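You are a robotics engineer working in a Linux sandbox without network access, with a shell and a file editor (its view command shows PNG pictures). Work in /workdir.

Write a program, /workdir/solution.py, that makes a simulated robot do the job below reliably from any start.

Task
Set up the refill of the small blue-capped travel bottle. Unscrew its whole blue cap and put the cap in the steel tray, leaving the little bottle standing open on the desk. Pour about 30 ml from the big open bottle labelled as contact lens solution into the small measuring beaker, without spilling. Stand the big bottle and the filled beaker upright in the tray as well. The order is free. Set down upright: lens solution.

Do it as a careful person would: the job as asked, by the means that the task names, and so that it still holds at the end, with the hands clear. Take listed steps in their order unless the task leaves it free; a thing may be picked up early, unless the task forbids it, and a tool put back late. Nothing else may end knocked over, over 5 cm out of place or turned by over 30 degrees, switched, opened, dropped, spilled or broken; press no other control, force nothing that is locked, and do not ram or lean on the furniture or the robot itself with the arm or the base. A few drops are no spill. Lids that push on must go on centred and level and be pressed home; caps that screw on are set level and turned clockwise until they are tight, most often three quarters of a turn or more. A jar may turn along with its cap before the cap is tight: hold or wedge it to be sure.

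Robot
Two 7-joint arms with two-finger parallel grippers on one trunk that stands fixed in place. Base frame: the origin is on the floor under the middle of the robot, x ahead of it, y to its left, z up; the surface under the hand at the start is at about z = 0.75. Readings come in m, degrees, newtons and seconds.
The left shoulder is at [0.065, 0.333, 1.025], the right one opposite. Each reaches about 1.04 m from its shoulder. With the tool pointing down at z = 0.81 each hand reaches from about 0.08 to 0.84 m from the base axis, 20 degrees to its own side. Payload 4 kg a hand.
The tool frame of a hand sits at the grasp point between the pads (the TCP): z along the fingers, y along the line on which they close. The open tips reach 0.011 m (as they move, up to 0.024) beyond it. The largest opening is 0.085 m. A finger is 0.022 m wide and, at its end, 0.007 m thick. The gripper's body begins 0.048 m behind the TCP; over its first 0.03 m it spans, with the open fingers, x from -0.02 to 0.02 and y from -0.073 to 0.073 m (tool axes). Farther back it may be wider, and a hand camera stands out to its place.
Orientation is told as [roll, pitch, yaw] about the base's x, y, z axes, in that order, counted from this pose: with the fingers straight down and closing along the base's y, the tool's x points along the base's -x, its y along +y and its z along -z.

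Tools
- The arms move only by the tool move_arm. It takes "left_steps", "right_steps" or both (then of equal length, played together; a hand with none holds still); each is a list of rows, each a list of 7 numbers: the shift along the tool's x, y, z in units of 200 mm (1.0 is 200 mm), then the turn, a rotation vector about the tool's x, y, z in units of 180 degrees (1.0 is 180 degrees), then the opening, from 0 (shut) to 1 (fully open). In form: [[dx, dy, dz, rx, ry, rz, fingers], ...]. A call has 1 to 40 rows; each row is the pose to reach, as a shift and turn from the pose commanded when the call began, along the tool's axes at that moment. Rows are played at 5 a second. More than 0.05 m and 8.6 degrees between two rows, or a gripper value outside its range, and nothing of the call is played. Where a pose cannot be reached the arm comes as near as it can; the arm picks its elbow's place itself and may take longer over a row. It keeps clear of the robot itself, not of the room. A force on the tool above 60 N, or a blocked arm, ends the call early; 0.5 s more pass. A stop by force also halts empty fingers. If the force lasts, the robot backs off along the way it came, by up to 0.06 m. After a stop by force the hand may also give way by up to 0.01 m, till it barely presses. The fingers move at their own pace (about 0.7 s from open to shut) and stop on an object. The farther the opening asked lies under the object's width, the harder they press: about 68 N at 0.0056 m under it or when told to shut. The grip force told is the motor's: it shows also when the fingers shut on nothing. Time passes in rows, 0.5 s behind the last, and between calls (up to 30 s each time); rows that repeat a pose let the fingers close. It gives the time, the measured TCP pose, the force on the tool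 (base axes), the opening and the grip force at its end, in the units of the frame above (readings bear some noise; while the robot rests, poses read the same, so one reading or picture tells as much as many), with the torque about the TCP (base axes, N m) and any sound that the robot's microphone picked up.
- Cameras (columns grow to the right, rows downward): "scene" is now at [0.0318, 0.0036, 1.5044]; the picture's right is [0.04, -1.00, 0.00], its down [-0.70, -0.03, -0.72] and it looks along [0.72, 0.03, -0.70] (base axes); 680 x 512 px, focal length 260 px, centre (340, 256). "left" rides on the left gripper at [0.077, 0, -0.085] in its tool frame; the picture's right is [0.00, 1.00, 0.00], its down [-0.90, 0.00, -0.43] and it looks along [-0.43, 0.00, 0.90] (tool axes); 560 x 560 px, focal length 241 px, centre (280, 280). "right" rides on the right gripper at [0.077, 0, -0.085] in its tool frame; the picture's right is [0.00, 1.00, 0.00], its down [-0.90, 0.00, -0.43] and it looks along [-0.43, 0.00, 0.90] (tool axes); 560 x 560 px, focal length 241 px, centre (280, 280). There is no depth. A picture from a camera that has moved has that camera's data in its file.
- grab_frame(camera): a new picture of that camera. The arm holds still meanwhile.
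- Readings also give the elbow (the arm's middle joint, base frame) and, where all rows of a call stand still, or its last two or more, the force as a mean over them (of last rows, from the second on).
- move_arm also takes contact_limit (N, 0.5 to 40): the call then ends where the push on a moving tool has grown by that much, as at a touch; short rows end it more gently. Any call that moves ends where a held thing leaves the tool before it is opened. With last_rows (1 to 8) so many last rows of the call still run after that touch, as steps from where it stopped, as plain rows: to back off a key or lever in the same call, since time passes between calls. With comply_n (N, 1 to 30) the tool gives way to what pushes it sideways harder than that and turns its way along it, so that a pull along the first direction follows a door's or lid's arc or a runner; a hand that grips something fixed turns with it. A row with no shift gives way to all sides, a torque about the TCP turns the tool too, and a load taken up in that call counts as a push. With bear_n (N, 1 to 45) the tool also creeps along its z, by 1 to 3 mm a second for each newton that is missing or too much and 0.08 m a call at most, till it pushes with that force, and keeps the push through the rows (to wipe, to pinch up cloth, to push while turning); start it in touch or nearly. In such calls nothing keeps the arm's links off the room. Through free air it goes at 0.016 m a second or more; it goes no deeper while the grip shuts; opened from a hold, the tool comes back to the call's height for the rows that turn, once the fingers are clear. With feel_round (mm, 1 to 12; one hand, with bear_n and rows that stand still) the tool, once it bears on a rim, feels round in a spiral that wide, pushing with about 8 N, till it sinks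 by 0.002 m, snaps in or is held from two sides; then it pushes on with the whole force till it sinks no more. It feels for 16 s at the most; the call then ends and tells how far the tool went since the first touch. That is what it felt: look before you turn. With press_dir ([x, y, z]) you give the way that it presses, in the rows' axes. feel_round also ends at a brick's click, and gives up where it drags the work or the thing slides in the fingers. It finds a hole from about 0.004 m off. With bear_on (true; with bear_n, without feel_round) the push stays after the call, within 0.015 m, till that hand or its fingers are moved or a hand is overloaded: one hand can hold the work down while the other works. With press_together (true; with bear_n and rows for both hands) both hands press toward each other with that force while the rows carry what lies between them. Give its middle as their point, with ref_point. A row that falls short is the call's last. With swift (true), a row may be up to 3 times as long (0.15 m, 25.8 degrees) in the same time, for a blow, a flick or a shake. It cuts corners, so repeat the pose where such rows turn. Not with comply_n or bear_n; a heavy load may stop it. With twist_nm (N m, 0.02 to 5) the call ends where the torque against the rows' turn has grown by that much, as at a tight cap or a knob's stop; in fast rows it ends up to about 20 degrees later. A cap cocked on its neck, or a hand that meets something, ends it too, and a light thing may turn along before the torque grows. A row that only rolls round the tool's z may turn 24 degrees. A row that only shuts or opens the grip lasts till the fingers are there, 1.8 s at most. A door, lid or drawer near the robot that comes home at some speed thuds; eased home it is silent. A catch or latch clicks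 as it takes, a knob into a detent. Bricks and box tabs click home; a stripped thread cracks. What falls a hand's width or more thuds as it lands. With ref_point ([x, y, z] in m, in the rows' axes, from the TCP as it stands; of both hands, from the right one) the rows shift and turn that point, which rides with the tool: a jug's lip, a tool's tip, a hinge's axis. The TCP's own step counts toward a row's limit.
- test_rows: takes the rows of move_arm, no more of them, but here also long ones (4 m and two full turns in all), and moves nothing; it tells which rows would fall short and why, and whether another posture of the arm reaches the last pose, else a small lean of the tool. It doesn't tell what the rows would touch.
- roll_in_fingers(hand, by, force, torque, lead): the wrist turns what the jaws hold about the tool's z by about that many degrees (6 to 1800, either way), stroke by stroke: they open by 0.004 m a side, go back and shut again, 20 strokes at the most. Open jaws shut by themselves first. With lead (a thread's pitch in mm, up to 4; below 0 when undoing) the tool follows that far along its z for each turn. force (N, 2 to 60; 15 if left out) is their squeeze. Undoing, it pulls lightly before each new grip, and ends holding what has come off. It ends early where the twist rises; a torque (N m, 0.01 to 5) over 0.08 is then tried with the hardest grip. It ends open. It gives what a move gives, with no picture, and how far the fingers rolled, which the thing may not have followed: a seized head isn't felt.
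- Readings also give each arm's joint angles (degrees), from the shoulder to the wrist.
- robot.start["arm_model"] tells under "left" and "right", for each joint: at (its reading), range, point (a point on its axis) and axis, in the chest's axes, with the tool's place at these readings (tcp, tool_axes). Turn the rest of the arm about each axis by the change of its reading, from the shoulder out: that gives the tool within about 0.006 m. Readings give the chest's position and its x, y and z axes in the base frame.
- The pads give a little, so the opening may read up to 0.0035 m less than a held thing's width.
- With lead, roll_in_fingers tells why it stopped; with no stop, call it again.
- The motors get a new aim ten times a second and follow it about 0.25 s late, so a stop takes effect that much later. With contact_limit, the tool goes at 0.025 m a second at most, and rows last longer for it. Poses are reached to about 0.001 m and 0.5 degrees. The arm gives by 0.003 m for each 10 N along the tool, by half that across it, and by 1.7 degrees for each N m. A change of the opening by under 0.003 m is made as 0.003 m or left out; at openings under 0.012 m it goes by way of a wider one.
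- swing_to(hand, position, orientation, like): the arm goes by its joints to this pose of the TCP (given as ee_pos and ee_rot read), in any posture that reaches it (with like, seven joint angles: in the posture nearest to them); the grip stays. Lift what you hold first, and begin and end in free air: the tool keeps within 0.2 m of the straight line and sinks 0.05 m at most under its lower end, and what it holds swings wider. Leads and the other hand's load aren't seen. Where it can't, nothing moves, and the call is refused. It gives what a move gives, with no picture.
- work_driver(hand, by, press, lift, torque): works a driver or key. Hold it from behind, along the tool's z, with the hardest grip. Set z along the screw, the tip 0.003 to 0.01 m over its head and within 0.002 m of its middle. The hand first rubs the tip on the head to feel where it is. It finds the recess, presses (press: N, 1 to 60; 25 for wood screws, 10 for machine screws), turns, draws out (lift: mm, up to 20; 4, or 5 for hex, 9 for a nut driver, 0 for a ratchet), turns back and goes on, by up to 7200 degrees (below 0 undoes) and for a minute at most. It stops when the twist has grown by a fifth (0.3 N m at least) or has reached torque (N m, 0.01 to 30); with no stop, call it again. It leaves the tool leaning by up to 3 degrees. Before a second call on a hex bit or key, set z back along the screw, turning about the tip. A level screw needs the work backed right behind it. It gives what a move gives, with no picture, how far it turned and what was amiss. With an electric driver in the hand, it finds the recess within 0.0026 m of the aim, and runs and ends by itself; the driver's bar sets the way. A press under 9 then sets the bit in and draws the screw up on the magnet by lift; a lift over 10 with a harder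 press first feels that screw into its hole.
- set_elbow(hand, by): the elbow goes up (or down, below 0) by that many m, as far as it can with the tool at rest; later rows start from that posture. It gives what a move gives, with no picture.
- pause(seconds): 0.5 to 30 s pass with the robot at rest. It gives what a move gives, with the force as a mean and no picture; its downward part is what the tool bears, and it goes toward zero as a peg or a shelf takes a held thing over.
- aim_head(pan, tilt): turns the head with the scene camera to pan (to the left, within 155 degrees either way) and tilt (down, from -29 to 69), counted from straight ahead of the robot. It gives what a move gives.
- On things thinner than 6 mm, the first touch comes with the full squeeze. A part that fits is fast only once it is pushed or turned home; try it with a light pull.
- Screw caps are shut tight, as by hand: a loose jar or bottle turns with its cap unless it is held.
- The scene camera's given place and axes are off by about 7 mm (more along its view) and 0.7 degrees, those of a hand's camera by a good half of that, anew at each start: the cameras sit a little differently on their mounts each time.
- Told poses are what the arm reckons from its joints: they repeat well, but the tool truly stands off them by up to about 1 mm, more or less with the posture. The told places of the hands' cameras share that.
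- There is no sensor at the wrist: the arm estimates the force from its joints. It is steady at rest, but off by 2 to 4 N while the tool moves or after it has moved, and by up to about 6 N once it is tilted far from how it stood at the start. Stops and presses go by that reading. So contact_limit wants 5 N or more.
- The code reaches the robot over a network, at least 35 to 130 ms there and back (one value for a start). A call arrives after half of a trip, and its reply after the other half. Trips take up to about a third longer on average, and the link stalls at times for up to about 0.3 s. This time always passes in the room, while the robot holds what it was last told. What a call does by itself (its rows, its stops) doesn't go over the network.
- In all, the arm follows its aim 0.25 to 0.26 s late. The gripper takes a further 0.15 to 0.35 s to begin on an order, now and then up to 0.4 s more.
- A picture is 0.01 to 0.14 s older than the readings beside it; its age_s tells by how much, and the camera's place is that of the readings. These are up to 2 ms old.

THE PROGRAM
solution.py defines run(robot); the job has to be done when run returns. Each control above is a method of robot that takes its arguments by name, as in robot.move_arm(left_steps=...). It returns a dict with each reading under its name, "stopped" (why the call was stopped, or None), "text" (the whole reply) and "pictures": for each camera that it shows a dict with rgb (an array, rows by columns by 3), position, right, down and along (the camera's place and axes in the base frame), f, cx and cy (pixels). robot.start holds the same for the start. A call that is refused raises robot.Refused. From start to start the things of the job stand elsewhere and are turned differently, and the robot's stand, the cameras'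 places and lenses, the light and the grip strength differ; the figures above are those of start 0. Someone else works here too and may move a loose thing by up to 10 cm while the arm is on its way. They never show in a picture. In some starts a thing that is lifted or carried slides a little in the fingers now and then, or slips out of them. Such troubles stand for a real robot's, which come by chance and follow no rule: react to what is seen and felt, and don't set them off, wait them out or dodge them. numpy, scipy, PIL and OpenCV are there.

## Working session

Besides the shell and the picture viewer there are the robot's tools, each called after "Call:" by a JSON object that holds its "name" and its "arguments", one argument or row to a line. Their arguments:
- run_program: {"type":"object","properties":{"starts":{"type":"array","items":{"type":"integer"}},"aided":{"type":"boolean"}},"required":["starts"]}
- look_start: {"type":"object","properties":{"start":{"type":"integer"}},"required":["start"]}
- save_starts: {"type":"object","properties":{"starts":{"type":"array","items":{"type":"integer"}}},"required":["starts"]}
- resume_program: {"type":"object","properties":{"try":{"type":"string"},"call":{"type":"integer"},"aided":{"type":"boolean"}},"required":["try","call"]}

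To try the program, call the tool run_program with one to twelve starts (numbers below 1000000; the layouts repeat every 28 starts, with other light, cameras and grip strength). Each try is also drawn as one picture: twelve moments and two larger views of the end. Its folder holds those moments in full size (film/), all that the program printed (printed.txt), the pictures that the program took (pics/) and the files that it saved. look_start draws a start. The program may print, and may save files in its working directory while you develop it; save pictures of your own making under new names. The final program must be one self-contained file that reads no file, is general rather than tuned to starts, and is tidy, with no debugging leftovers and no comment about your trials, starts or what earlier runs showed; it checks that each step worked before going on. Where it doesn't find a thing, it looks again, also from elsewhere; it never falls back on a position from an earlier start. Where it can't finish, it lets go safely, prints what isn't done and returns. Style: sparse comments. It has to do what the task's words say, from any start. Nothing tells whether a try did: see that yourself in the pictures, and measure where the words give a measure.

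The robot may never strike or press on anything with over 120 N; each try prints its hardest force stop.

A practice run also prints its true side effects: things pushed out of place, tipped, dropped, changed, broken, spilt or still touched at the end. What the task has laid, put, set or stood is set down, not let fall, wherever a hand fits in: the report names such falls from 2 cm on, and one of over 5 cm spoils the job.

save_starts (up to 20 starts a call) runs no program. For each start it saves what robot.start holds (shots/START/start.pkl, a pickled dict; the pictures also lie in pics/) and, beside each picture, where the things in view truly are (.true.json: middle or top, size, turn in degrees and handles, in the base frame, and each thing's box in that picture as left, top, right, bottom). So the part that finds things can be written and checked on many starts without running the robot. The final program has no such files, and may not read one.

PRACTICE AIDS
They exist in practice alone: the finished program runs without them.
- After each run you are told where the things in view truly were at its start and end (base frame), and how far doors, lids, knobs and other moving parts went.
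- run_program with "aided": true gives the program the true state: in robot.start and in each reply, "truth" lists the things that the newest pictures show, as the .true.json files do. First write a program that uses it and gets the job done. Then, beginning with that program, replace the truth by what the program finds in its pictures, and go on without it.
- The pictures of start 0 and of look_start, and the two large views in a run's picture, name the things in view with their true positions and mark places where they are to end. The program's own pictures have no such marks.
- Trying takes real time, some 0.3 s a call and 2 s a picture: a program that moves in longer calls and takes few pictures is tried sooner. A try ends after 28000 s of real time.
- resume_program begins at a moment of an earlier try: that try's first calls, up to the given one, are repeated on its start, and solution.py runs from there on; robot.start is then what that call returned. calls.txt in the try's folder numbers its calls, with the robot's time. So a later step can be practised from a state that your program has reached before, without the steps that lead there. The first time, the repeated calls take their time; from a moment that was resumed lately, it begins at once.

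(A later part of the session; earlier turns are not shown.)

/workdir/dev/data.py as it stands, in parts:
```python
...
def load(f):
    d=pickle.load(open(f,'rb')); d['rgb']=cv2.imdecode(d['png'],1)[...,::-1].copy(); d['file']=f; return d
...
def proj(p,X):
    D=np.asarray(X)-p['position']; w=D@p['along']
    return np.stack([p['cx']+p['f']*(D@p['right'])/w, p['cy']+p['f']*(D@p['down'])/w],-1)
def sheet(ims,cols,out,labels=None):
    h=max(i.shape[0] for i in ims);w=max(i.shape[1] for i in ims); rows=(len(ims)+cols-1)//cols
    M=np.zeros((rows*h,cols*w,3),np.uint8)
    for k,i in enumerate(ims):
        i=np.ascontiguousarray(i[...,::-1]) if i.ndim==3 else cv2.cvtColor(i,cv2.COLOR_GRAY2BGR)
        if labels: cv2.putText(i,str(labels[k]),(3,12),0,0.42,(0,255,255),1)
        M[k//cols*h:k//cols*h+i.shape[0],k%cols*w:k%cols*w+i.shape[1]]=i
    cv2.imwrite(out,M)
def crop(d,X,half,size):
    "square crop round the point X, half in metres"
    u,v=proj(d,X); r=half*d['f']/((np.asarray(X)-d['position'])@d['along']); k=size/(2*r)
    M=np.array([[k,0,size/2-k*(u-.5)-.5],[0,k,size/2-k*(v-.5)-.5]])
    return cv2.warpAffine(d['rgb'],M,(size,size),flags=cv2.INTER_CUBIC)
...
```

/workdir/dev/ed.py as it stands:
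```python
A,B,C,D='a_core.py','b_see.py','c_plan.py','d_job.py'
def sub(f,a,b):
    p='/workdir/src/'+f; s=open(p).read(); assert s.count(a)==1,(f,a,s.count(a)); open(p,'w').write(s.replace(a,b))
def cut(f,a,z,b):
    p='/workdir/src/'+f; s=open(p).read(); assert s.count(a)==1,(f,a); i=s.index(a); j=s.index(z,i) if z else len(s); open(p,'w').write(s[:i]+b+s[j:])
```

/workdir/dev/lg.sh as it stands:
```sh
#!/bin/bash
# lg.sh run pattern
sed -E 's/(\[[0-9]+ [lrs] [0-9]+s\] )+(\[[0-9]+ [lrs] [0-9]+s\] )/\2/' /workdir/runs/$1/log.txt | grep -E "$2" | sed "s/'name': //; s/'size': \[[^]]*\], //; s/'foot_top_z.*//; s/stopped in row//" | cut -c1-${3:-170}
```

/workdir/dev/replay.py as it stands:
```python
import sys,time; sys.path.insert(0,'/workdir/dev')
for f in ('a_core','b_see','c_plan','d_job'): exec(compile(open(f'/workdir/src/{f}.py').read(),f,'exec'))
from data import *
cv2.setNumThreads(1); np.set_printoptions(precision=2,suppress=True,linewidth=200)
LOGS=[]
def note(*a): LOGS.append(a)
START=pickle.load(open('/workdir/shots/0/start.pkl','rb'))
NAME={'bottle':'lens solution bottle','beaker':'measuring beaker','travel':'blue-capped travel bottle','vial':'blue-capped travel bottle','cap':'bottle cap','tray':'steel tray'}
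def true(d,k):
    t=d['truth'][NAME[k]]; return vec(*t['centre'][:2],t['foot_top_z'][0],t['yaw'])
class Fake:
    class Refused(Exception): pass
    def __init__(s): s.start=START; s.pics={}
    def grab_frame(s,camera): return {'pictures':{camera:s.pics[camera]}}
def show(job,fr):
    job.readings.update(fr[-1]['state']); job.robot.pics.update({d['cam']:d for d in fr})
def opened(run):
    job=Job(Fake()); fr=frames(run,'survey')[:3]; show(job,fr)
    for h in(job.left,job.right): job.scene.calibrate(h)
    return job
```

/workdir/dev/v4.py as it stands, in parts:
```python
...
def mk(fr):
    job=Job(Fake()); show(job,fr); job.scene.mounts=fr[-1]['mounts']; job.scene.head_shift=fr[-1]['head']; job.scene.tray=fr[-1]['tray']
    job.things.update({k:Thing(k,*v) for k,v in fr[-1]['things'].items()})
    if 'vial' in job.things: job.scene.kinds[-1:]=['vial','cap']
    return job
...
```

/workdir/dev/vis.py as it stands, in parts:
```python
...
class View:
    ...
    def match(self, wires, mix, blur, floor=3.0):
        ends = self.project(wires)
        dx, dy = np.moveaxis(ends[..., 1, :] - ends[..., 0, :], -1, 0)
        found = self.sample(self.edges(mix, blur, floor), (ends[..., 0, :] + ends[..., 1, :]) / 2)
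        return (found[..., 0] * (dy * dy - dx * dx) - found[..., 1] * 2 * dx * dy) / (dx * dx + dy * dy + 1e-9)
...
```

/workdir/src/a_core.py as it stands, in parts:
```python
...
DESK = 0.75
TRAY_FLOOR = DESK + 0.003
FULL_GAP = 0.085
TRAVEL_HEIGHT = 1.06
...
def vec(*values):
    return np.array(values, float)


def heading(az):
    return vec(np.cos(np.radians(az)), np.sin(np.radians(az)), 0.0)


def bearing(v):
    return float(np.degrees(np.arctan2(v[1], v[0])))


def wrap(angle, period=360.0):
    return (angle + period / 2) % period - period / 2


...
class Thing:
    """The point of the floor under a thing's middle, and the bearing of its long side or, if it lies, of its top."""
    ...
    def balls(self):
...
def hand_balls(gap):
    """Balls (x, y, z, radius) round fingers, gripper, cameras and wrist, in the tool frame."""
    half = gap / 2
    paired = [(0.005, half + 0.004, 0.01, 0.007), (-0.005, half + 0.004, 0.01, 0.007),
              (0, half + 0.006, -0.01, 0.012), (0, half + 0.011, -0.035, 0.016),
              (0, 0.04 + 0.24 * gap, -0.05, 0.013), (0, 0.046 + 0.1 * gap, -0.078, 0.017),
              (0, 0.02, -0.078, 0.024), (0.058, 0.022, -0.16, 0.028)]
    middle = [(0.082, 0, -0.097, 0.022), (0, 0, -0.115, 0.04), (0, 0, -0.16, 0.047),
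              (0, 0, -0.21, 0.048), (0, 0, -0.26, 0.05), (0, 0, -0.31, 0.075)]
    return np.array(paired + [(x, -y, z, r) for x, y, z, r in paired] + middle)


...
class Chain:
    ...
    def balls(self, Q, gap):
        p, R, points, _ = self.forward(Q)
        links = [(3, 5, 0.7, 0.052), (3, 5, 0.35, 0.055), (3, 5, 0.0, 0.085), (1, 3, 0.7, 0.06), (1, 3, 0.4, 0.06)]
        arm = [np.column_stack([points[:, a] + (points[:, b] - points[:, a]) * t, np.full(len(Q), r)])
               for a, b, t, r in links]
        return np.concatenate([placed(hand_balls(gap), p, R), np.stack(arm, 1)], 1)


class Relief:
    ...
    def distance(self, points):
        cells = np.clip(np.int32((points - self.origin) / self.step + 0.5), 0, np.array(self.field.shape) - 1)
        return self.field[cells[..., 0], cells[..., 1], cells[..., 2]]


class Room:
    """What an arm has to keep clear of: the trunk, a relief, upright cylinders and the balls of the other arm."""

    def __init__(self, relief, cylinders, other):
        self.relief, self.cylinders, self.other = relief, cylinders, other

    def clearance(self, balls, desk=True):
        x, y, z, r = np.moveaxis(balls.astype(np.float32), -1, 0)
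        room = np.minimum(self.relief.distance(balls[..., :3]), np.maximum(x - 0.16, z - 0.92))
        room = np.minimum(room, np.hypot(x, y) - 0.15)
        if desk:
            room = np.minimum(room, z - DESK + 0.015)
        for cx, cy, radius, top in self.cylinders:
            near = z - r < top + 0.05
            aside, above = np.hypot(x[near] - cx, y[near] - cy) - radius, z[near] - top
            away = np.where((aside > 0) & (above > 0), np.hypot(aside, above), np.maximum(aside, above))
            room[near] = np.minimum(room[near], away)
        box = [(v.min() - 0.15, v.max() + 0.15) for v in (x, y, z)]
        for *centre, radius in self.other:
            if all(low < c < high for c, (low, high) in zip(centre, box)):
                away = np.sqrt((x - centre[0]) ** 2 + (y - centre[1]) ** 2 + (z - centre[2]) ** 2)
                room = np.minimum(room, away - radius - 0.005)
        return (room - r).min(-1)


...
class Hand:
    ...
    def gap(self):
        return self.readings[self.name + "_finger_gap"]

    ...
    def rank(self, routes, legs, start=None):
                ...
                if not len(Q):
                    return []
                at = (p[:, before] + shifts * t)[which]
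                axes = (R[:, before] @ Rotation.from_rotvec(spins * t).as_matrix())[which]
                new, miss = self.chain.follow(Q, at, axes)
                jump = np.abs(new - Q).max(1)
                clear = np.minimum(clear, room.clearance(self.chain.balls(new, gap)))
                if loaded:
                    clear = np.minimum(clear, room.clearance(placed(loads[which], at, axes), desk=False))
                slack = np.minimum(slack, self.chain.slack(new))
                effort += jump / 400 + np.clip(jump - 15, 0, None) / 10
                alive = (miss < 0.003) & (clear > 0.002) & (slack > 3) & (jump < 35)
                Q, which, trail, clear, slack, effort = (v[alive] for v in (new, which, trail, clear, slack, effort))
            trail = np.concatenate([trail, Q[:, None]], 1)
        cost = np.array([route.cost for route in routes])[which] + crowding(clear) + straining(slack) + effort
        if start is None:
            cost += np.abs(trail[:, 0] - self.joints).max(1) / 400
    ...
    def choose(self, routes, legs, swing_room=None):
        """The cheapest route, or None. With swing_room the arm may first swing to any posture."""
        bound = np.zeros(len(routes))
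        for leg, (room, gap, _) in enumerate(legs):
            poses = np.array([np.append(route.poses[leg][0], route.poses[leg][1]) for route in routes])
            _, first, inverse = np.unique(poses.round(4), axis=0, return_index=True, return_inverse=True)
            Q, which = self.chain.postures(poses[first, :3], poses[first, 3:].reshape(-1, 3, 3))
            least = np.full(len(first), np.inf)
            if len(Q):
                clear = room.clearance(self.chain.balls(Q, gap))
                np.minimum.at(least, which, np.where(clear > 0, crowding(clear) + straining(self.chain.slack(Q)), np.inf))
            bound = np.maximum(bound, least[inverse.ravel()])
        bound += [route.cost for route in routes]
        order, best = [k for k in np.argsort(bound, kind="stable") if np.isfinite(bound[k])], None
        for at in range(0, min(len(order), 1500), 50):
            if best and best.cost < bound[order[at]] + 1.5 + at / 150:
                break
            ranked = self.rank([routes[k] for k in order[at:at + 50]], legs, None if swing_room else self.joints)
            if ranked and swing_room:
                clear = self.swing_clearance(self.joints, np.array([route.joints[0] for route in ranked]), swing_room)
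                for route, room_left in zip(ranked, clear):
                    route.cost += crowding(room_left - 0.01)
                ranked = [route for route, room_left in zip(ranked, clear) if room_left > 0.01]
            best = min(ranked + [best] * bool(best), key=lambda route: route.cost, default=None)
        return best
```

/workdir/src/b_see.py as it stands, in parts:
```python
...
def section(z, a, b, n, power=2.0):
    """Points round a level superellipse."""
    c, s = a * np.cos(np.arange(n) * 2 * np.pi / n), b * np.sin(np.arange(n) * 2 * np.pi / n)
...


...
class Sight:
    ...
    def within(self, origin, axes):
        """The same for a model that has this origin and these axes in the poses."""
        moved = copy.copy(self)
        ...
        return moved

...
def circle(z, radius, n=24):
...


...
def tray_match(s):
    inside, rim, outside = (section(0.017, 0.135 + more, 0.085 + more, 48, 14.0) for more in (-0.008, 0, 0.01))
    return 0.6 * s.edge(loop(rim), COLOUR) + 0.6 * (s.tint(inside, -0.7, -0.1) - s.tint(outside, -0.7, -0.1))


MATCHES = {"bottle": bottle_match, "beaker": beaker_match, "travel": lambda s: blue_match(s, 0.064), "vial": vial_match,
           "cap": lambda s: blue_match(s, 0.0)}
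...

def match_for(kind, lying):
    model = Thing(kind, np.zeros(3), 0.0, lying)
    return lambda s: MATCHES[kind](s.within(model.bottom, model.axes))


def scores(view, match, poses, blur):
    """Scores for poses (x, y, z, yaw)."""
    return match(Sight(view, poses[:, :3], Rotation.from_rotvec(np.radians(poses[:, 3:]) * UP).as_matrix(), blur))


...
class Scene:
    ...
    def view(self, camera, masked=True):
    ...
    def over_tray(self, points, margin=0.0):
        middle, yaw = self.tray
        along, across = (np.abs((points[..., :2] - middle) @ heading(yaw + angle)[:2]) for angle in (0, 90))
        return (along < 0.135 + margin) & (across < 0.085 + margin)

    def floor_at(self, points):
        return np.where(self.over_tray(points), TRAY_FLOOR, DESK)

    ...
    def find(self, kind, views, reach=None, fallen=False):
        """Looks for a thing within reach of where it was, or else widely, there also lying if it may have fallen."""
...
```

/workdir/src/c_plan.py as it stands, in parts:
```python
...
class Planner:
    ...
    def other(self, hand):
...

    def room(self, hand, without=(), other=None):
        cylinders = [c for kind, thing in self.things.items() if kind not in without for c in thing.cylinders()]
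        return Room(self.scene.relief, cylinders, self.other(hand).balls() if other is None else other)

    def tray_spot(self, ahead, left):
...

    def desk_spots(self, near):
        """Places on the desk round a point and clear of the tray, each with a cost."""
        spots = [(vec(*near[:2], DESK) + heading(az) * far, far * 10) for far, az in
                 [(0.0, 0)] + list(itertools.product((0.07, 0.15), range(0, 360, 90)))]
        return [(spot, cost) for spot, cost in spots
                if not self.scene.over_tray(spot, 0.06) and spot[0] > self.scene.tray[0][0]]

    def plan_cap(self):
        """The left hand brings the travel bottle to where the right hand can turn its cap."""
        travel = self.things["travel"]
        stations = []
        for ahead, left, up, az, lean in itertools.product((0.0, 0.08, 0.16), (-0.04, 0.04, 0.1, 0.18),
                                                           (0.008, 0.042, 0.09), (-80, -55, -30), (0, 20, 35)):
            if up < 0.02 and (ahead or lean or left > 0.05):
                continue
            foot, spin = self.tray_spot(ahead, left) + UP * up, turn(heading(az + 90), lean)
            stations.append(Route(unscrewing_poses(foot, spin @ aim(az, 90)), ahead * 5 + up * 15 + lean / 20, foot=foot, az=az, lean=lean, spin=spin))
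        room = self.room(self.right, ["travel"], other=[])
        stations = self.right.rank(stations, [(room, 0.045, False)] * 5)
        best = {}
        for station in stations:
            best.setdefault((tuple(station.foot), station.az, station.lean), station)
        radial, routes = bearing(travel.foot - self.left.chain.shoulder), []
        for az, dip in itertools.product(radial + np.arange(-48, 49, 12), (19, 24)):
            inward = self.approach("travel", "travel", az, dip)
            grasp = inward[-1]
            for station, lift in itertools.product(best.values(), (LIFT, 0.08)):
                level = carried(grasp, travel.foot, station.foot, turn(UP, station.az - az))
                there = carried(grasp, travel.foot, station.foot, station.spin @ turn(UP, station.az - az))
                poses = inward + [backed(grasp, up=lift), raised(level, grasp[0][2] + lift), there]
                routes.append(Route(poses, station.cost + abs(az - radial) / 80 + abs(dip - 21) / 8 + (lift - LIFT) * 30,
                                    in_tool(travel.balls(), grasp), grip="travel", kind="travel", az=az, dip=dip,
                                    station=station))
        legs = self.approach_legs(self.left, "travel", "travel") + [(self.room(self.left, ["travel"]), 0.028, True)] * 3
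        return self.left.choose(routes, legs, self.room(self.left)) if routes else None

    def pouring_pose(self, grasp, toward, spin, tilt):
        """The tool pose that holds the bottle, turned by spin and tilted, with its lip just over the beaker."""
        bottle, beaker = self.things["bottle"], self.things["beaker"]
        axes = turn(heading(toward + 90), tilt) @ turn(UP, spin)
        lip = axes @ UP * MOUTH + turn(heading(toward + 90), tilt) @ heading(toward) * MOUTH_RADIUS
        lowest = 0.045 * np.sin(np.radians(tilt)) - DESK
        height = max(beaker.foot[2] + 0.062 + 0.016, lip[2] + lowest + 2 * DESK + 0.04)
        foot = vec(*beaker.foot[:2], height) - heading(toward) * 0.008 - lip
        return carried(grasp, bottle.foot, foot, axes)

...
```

```bash
cd /workdir; dev/lg.sh 016_start57 "." 230 | sed -n '/^RAISE/,/LAY beaker/p' | head -40; python3 - <<'E'
import sys; sys.path.insert(0,'dev')
from data import *
fr=[load(f'runs/016_start57/d{k:03d}.pkl') for k in (19,20,21,23,24,36,39,59,60,69,70,78)]
sheet([cv2.resize(d['rgb'],(420,int(420*d['rgb'].shape[0]/d['rgb'].shape[1])),interpolation=cv2.INTER_AREA) for d in fr],4,'v/a.png',[d['file'][-8:-4]+' '+d['tag'] for d in fr])
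for k in (35,36): d=load(f'runs/016_start57/d{k:03d}.pkl'); print({k:v for k,v in d['state'].items() if k.startswith('left')}, d['truth']['steel tray'])
E
grep -n "" runs/016_start57/calls.txt | sed -n '95,112p' | cut -c1-200
```

```text
RAISE left 4.145 0.028 27.866 22 [0.681 0.092 0.75 ] False
[22 l 167s]   look travel [-0.002 -0.003  0.   ] 1.015
[23 l 169s]   look travel [-0.001  0.001  0.   ] 1.02
grip travel 0.028 63.0 [0.4, -0.8, 2.3]
[24 l 174s]   hold travel [-0.187 -1.    -0.464] 0.989 0.893
[25 l 176s]   hold travel [-0.281 -0.75  -0.695] 1.16 1.067
[26 s 176s]   tray check 0.868 0.868
[27 l 179s]   hold travel [-0.379 -0.875 -2.273] 1.191 1.081
[28 l 182s]   hold travel [ 0.044 -0.625 -0.557] 1.154 1.066
[29 l 185s]   hold travel [-0.147 -0.875 -2.367] 1.158 1.069
[30 s 185s]   tray check 0.76 0.76
down  9 (left hand): the force on the tool changed by as much [ 0.001 -0.    -0.001] [1.2, -2.0, 1.1] 0.028
[31 l 194s]   look travel [-0.001  0.     0.   ] 1.133
[34 s 204s] tray 3 [[ 0.522  0.054  0.75  88.203]
 [ 0.52   0.064  0.75  88.203]
 [ 0.521  0.061  0.75  89.401]] [0.871 0.861 1.024]
find bottle 0.008 False [ 0.742 -0.215  0.75   0.341] [0.833 0.872 0.722] 0.853
find beaker 0.008 False [0.859 0.011 0.75  0.   ] [0.994 0.944 0.757] 0.969
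find travel 0.008 False [0.678 0.092 0.75  0.   ] [1.215 1.082 1.185] 1.2
AFTER {'blue-capped travel bottle', 'centre': [0.679, 0.091, 0.79], 'yaw': -135.0, 'tilt': 0, 
[35 l 220s]   look travel [-0.  0.  0.] 1.164
[36 l 222s]   look travel [0. 0. 0.] 1.163
TROUBLE the left hand did not get there ( 14 (left hand): the force on the tool changed by as much as was asked; the commanded pose now lies on the row's line, as far along as the tool got)
[39 s 238s] tray 3 [[ 0.53   0.048  0.75  90.   ]
 [ 0.522  0.062  0.75  88.203]
 [ 0.523  0.058  0.75  87.604]] [0.867 0.881 1.008]
find bottle 0.008 False [ 0.742 -0.215  0.75   0.366] [0.844 0.868 0.733] 0.856
find beaker 0.008 False [0.859 0.011 0.75  0.   ] [1.018 0.961 0.73 ] 0.99
find travel 0.008 False [0.678 0.092 0.75  0.   ] [1.2   1.087 1.183] 1.192
LAY beaker [0.778 0.107 0.75 ] 117.002
RAISE left 3.061 0.017 114.301 45 [0.85  0.107 0.75 ] False
[58 l 380s]   look beaker [0.001 0.002 0.   ] 1.055
[59 l 381s]   look beaker [ 0.001 -0.002  0.   ] 1.01
grip beaker 0.049 38.0 [2.1, 0.4, 0.7]
[60 l 387s]   hold beaker [-0.407 -0.875 -0.678] 0.652 0.455
TROUBLE the left hand did not get there ( 4 (left hand): the held thing left the tool; the commanded pose is now the measured one)
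down  9 (left hand): the force on the tool changed by as much [-0.    -0.001  0.011] [0.6, 0.0, 2.9] 0.043
[63 s 406s] tray 3 [[ 0.529  0.048  0.75  89.401]
 [ 0.522  0.064  0.75  88.203]
 [ 0.523  0.059  0.75  88.203]] [0.876 0.894 0.998]
{'left_ee_pos': [0.5954, 0.1775, 0.8246], 'left_ee_rot': [0.2, 71.1, 134.7], 'left_wrist_force': [1.9, -1.0, -0.7], 'left_moment': [-0.27, -0.07, 0.04], 'left_finger_gap': 0.0604, 'left_finger_force': 0.1, 'left_joint angles': [-36.6, 68.8, -36.2, 124.5, 49.2, -46.7, 28.7], 'left_elbow': [0.37, 0.568, 1.1809], 'left_mean force': [1.08, -0.97, -2.42], "left joints allow a turn about the tool's z of": [210.0, -340.0]} {'name': 'steel tray', 'centre': [0.52, 0.058, 0.759], 'size': [0.27, 0.17, 0.018], 'yaw': -90.0, 'tilt': 0, 'foot_top_z': [0.75, 0.768]}
{'left_ee_pos': [0.6343, 0.1381, 0.8059], 'left_ee_rot': [0.3, 71.1, 134.7], 'left_wrist_force': [0.2, -1.5, -0.3], 'left_moment': [-0.28, -0.02, 0.16], 'left_finger_gap': 0.0604, 'left_finger_force': 0.0, 'left_joint angles': [-29.4, 71.8, -36.7, 117.2, 44.7, -45.6, 28.5], 'left_elbow': [0.404, 0.531, 1.1599], 'left_mean force': [1.08, -0.97, -2.42], "left joints allow a turn about the tool's z of": [240.0, -330.0]} {'name': 'steel tray', 'centre': [0.52, 0.058, 0.759], 'size': [0.27, 0.17, 0.018], 'yaw': -90.0, 'tilt': 0, 'foot_top_z': [0.75, 0.768]}
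95:95 204.7 s grab_frame
96:96 211.1 s move_arm
97:97 214.6 s swing_to
98:98 218.1 s swing_to
99:99 220.4 s move_arm
100:100 220.5 s grab_frame
101:101 221.7 s move_arm
102:102 221.8 s grab_frame
103:103 225.6 s move_arm
104:104 227.0 s move_arm
105:105 228.4 s move_arm
106:106 230.8 s move_arm
107:107 234.4 s swing_to
108:108 237.7 s swing_to
109:109 237.8 s grab_frame
110:110 238.0 s grab_frame
111:111 238.1 s grab_frame
112:112 243.8 s move_arm
```

View /workdir/v/a.png

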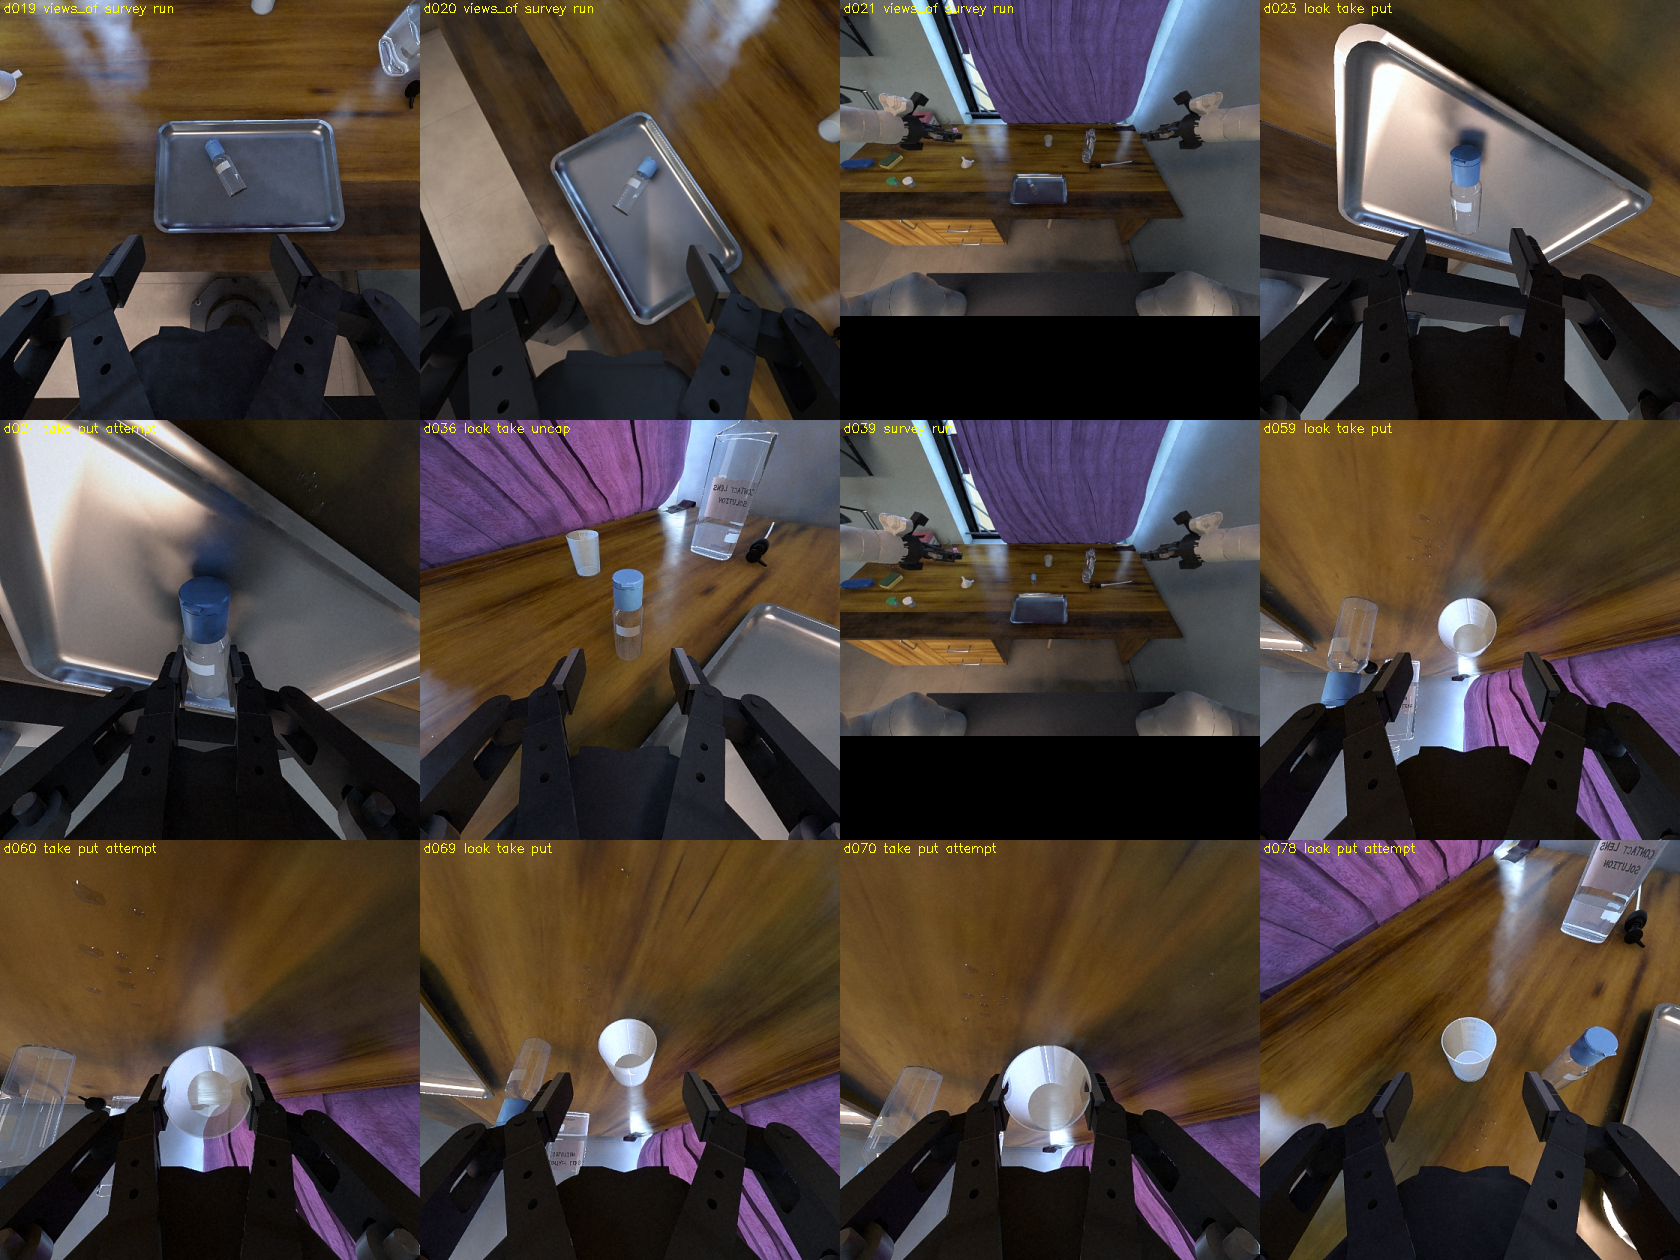

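```bash
cd /workdir/dev; ls ../runs/016_start57/film | head -20; cat > h3.py <<'E'
from replay import *
from v4 import mk
ims=[]
for r,ks in (('016_start57',(39,26,30)),('015_start48',(9,21,25,41)),('016_start63',(10,))):
  for k in ks:
    d=load(f'../runs/{r}/d{k:03d}.pkl')
    if d['cam']!='scene': continue
    job=mk([d]); h=job.left; p,R=h.pose; d['position']=np.array(d['position'])+d['head']; c=p-R[:,2]*0.12
    im=crop(d,c,0.17,600); im=np.uint8(255*(im/255)**0.6).copy(); u,v=proj(d,c); kk=600/(2*0.17*d['f']/((c-d['position'])@d['along']))
    for b in h.balls()[:-5]:
        q=(proj(d,b[:3])-[u,v])*kk+300; cv2.circle(im,tuple(int(x) for x in q),int(b[3]*d['f']/((b[:3]-d['position'])@d['along'])*kk),(255,0,0),1)
    ims.append(im)
sheet(ims,3,'/workdir/v/a.png')
E
python3 h3.py
```

```text
00_0s.png
01_34s.png
02_59s.png
03_88s.png
04_113s.png
05_157s.png
06_197s.png
07_238s.png
08_289s.png
09_391s.png
10_481s.png
11_536s.png
```

View /workdir/v/a.png

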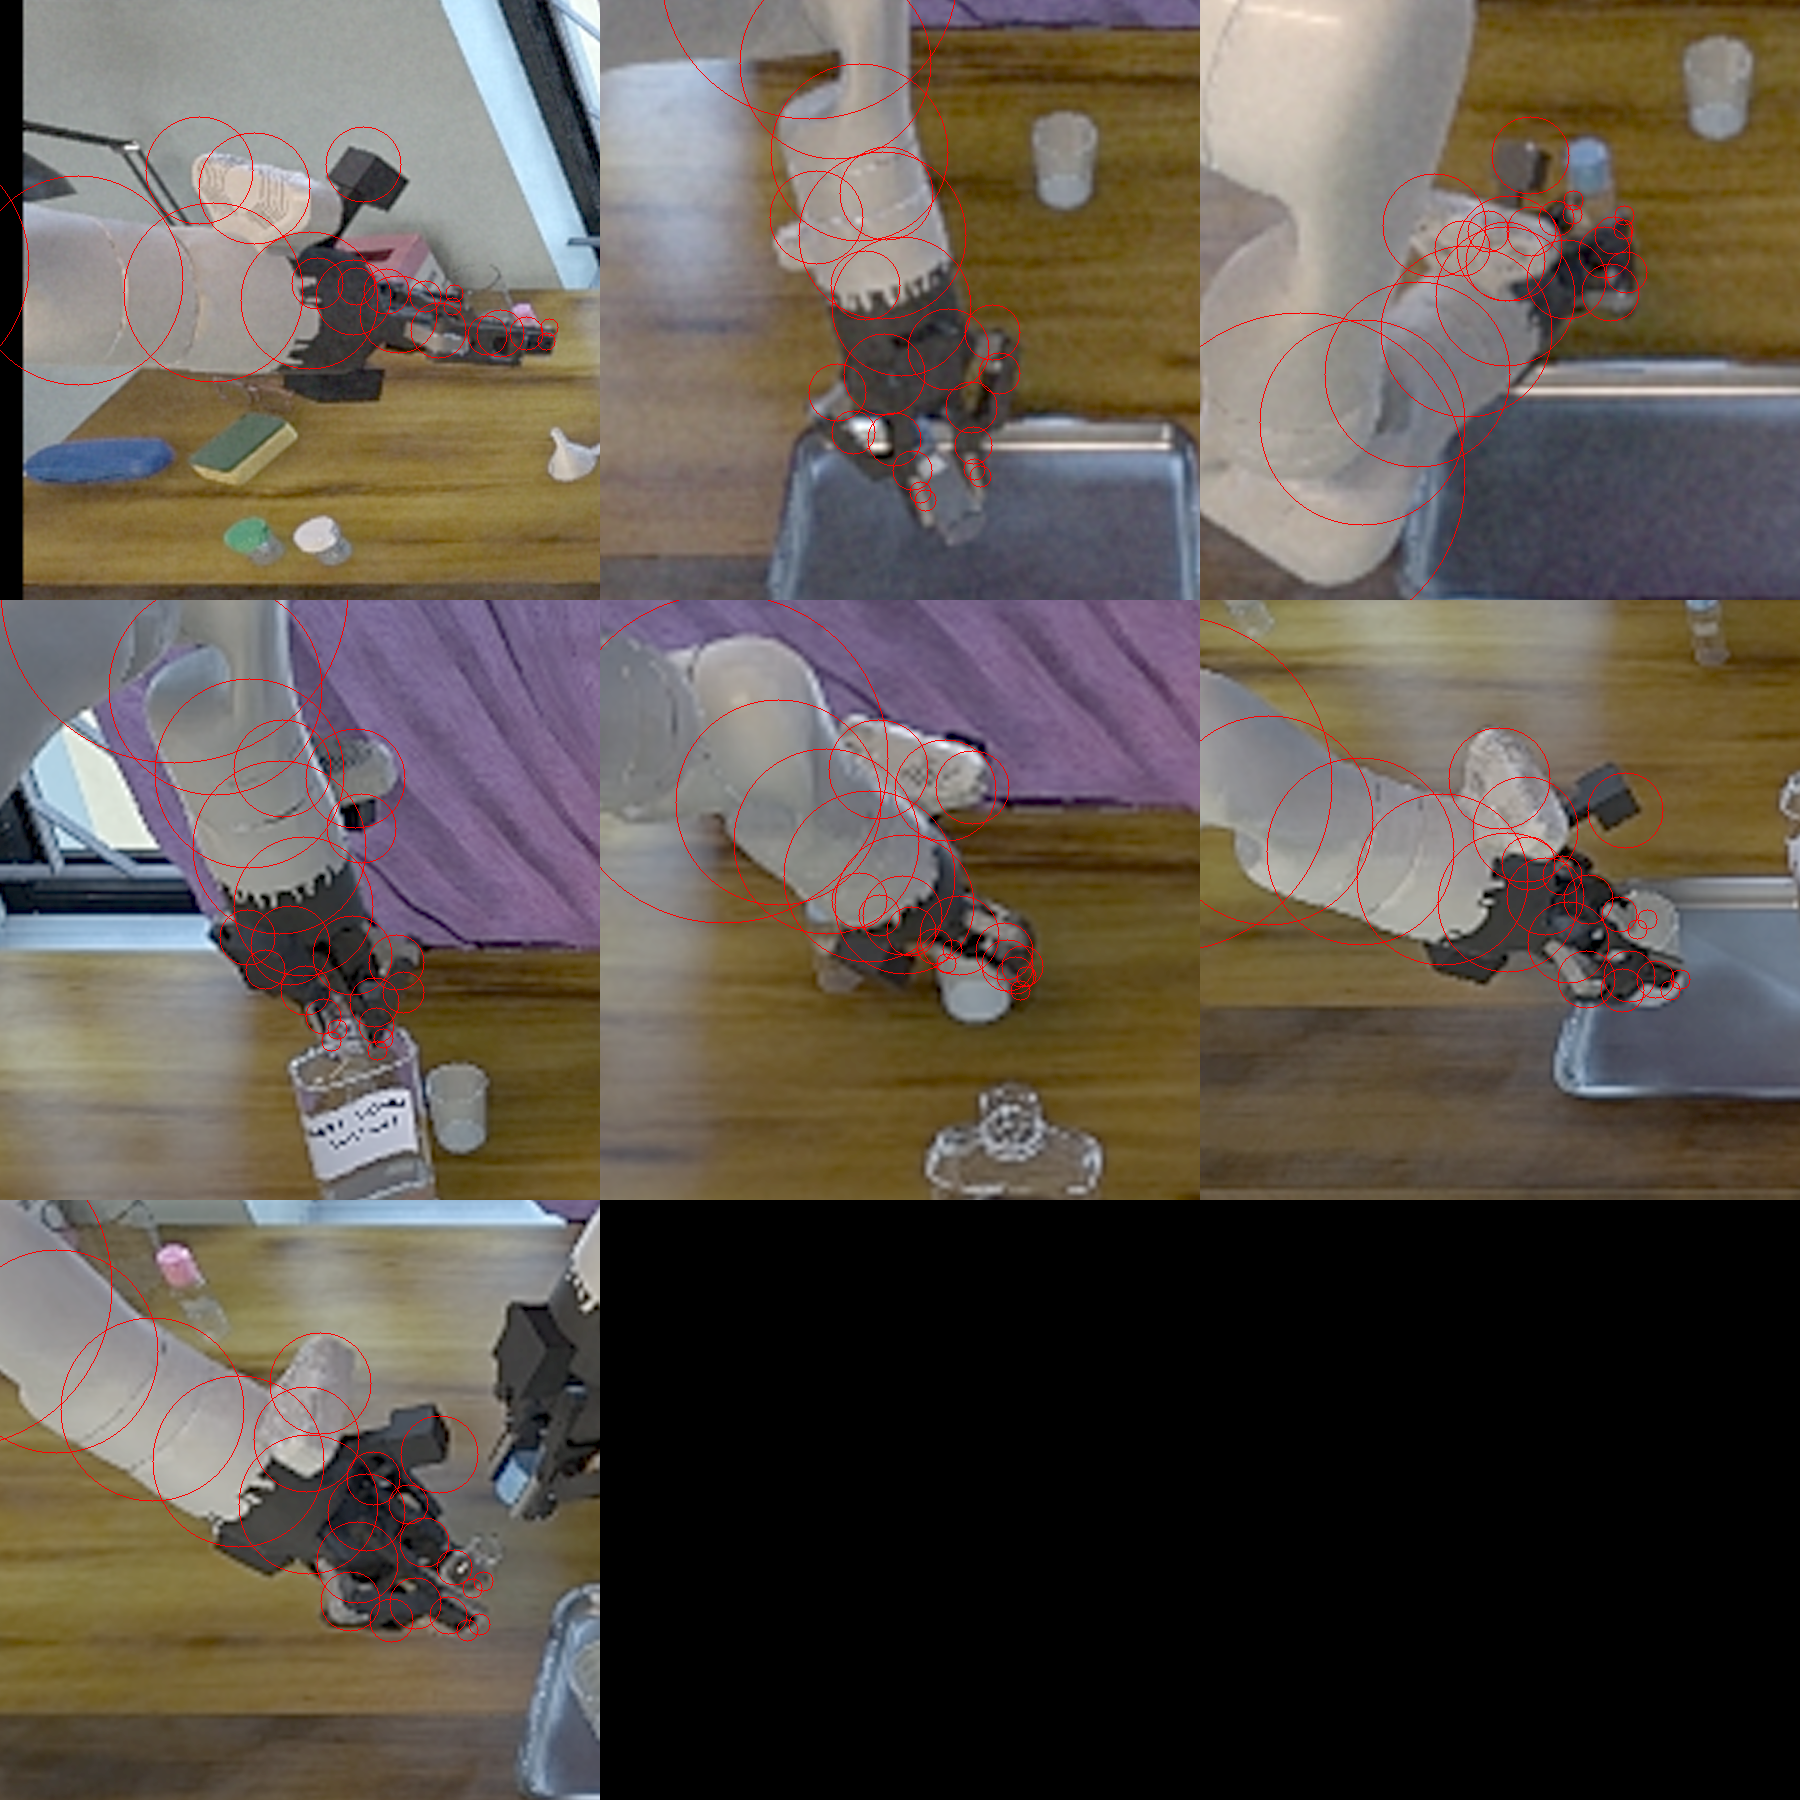

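```bash
cd /workdir/dev; python3 - <<'E'
from ed import *
sub(A,'''    middle = [(0.082, 0, -0.097, 0.022), (0, 0, -0.115, 0.04), (0, 0, -0.16, 0.047),
              (0, 0, -0.21, 0.048), (0, 0, -0.26, 0.05), (0, 0, -0.31, 0.075)]''','''    middle = [(0.08, 0, -0.097, 0.022), (-0.038, 0, -0.091, 0.02), (-0.038, 0, -0.119, 0.02), (0, 0, -0.115, 0.04),
              (0, 0, -0.16, 0.047), (0, 0, -0.21, 0.048), (0, 0, -0.26, 0.05), (0, 0, -0.31, 0.075)]''')
cut(A,'class Room:','        for cx, cy, radius, top','''def beyond_rim(tray, x, y):
    """How far points lie outside the rim of a tray, given as its middle and its bearing."""
    (cx, cy), (c, s, _) = tray[0], heading(tray[1])
    return np.maximum(np.abs((x - cx) * c + (y - cy) * s) - TRAY_HALVES[0], np.abs((y - cy) * c - (x - cx) * s) - TRAY_HALVES[1])


class Room:
    """What an arm has to keep clear of: the trunk, a relief, the tray, upright cylinders and the other arm's balls."""

    def __init__(self, relief, tray, cylinders, other):
        self.relief, self.tray, self.cylinders, self.other = relief, tray, cylinders, other

    def clearance(self, balls, load=False):
        """The least gap. Desk and tray are well known, so less of it is asked there, and none for a load."""
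        x, y, z, r = np.moveaxis(balls.astype(np.float32), -1, 0)
        room = np.minimum(self.relief.distance(balls[..., :3]), np.maximum(x - 0.16, z - 0.92))
        room = np.minimum(room, np.hypot(x, y) - 0.15)
        if not load:
            room = np.minimum(room, z - DESK + 0.015)
        if self.tray and not load:
            near = z - r < TRAY_RIM + 0.02
            away = np.hypot(beyond_rim(self.tray, x[near], y[near]) + 0.003, np.maximum(z[near] - TRAY_RIM + 0.003, 0))
            room[near] = np.minimum(room[near], r[near] + 2.5 * (away - 0.003 - r[near]))
''')
sub(A,'desk=False','load=True')
sub(A,'TRAY_FLOOR = DESK + 0.003\n','TRAY_FLOOR, TRAY_RIM, TRAY_HALVES = DESK + 0.003, DESK + 0.018, (0.135, 0.085)\n')
sub(A,'''        bound = np.zeros(len(routes))
''','''        if not routes:
            return None
        bound = np.zeros(len(routes))
''')
sub(C,'return self.left.choose(routes, legs, self.room(self.left)) if routes else None','return self.left.choose(routes, legs, self.room(self.left))')
cut(B,'        middle, yaw = self.tray\n        along, across','    def floor_at','''        return beyond_rim(self.tray, points[..., 0], points[..., 1]) < margin

''')
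sub(B,'section(0.017, 0.135 + more, 0.085 + more, 48, 14.0)','section(0.017, *np.add(TRAY_HALVES, more), 48, 14.0)')
sub(C,'return Room(self.scene.relief, cylinders, self.other(hand).balls() if other is None else other)','return Room(self.scene.relief, self.scene.tray, cylinders, self.other(hand).balls() if other is None else other)')
cut(B,'def match_for','def scores','''def match_for(kind, lying):
    """Where the travel bottle lies, its cap alone does not tell on which side the body is."""
    model = Thing(kind, np.zeros(3), 0.0, lying)
    matches = [MATCHES[kind]] + [vial_match] * (lying and kind == "travel")
    return lambda s: np.mean([match(s.within(model.bottom, model.axes)) for match in matches], 0)


''')
cut(C,'    def desk_spots','    def pouring_pose' if 0 else '    def plan_cap(self)','''    def desk_spots(self, near):
        """Places on the desk round a point, and behind the tray, each with a cost."""
        spots = [near] + [near + heading(az) * 0.07 for az in range(0, 360, 90)]
        spots += [self.tray_spot(0.22, left) for left in (0.0, 0.12)]
        return [(vec(*spot[:2], DESK), 10 * np.linalg.norm(spot - near)) for spot in spots
                if not self.scene.over_tray(spot, 0.06) and spot[0] > self.scene.tray[0][0]]

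''')
E
python3 h3.py; cat r3.py; cat > v5.py <<'E'
from replay import *
from v4 import mk
for f in sorted(glob.glob('/workdir/runs/'+sys.argv[1]+'/lay*.pkl')):
    L=pickle.load(open(f,'rb')); dr=os.path.dirname(f); kind=L['kind']; T=L['truth']
    if len(sys.argv)>2 and kind!=sys.argv[2]: continue
    fr=[]; n=L['n']-1
    while True:
        d=load(f'{dr}/d{n:03d}.pkl'); n-=1
        if 'survey' not in d['tag']: break
        fr.insert(0,d)
    for name,g in (('far',fr[:3]),('near',fr[3:7])):
        if not g: continue
        job=mk(g[:1]); views=[]
        for d in g: show(job,[d]); views.append(job.scene.view(d['cam']))
        job.scene.seen=set(job.things)-{kind}; t=time.time(); ok=job.scene.find(kind,views,fallen=True); th=job.things[kind]
        print(dr[-2:],kind,name,'tray' if job.scene.over_tray(vec(*T['centre'])) else 'desk',ok,th.lying,(th.foot[:2]-T['centre'][:2])*1000,'%.0f'%wrap(th.yaw-L['yaw']),'up',LOGS[-2][5],'ly',LOGS[-1][5],'%.0fs'%(time.time()-t),flush=True)
E
python3 v5.py '016*'
```

```text
exec(open('/workdir/dev/replay.py').read())
def desc(r):
    if r is None: return 'NONE'
    return '%s c%.1f cl%.3f az%.0f dip%.0f lift%.2f'%(r.hand.name[0],r.cost,r.clear,r.az,r.dip,r.poses[4][0][2]-r.poses[3][0][2])
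for r in sys.argv[1:]:
    job=opened(r); S=job.scene; V=[S.view(c) for c in CAMERAS]; S.survey(V); S.map_room(V); t0=time.time(); out=[]
    for k in range(7):
        st=job.next_step()
        if not st: break
        route,what,do=st; job.tries[what]+=1; out.append(route.kind+' '+desc(route)+(' WALLS' if S.relief is S.walls else ''))
        if do==job.put: job.things[route.kind]=Thing(route.kind,route.goal,job.things[route.kind].yaw+route.spin)
        elif do==job.pour: job.poured=30
        else:
            job.home=job.things['travel'].foot; S.kinds[-1:]=['vial','cap']; job.things['vial']=Thing('vial',job.things.pop('travel').foot); job.things['cap']=Thing('cap',job.cap_spots()[0][0]); S.seen=set(S.kinds); job.cap_is_laid=True
    print(r[9:],' | '.join(out),[s[0] for s in job.steps_left()] or '','%.0fs'%(time.time()-t0),flush=True)
56 travel far tray False False [-38.94 -41.91] 157 up [0.57 0.45 0.18] ly [0.43 0.41 0.34] 93s
56 travel near tray False False [-38.94 -41.91] 157 up [0.72 0.68 0.56 0.15] ly [0.61 0.61 0.63 0.51] 127s
57 travel far tray False False [ 1.12 26.36] -27 up [0.6  0.46 0.18] ly [0.55 0.68 0.47] 80s
57 travel near tray False False [ 1.12 26.36] -27 up [0.13 0.54 0.64 0.54] ly [0.51 0.61 0.6  0.45] 132s
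57 beaker far desk True True [ 0.82 -2.7 ] -3 up [0.34 0.2  0.28] ly [0.88 0.74 0.58] 15s
57 beaker near desk True True [-0.78 -1.71] -3 up [0.27 0.33 0.14 0.29] ly [0.98 0.85 0.96 0.56] 28s
58 travel far desk True True [-3.58 -3.03] 0 up [0.59 0.47 0.15] ly [1.05 0.59 1.04] 82s
Still running in the background as job /tmp/bash_jobs.1000/bf84423e3716 (pid 5622).
```

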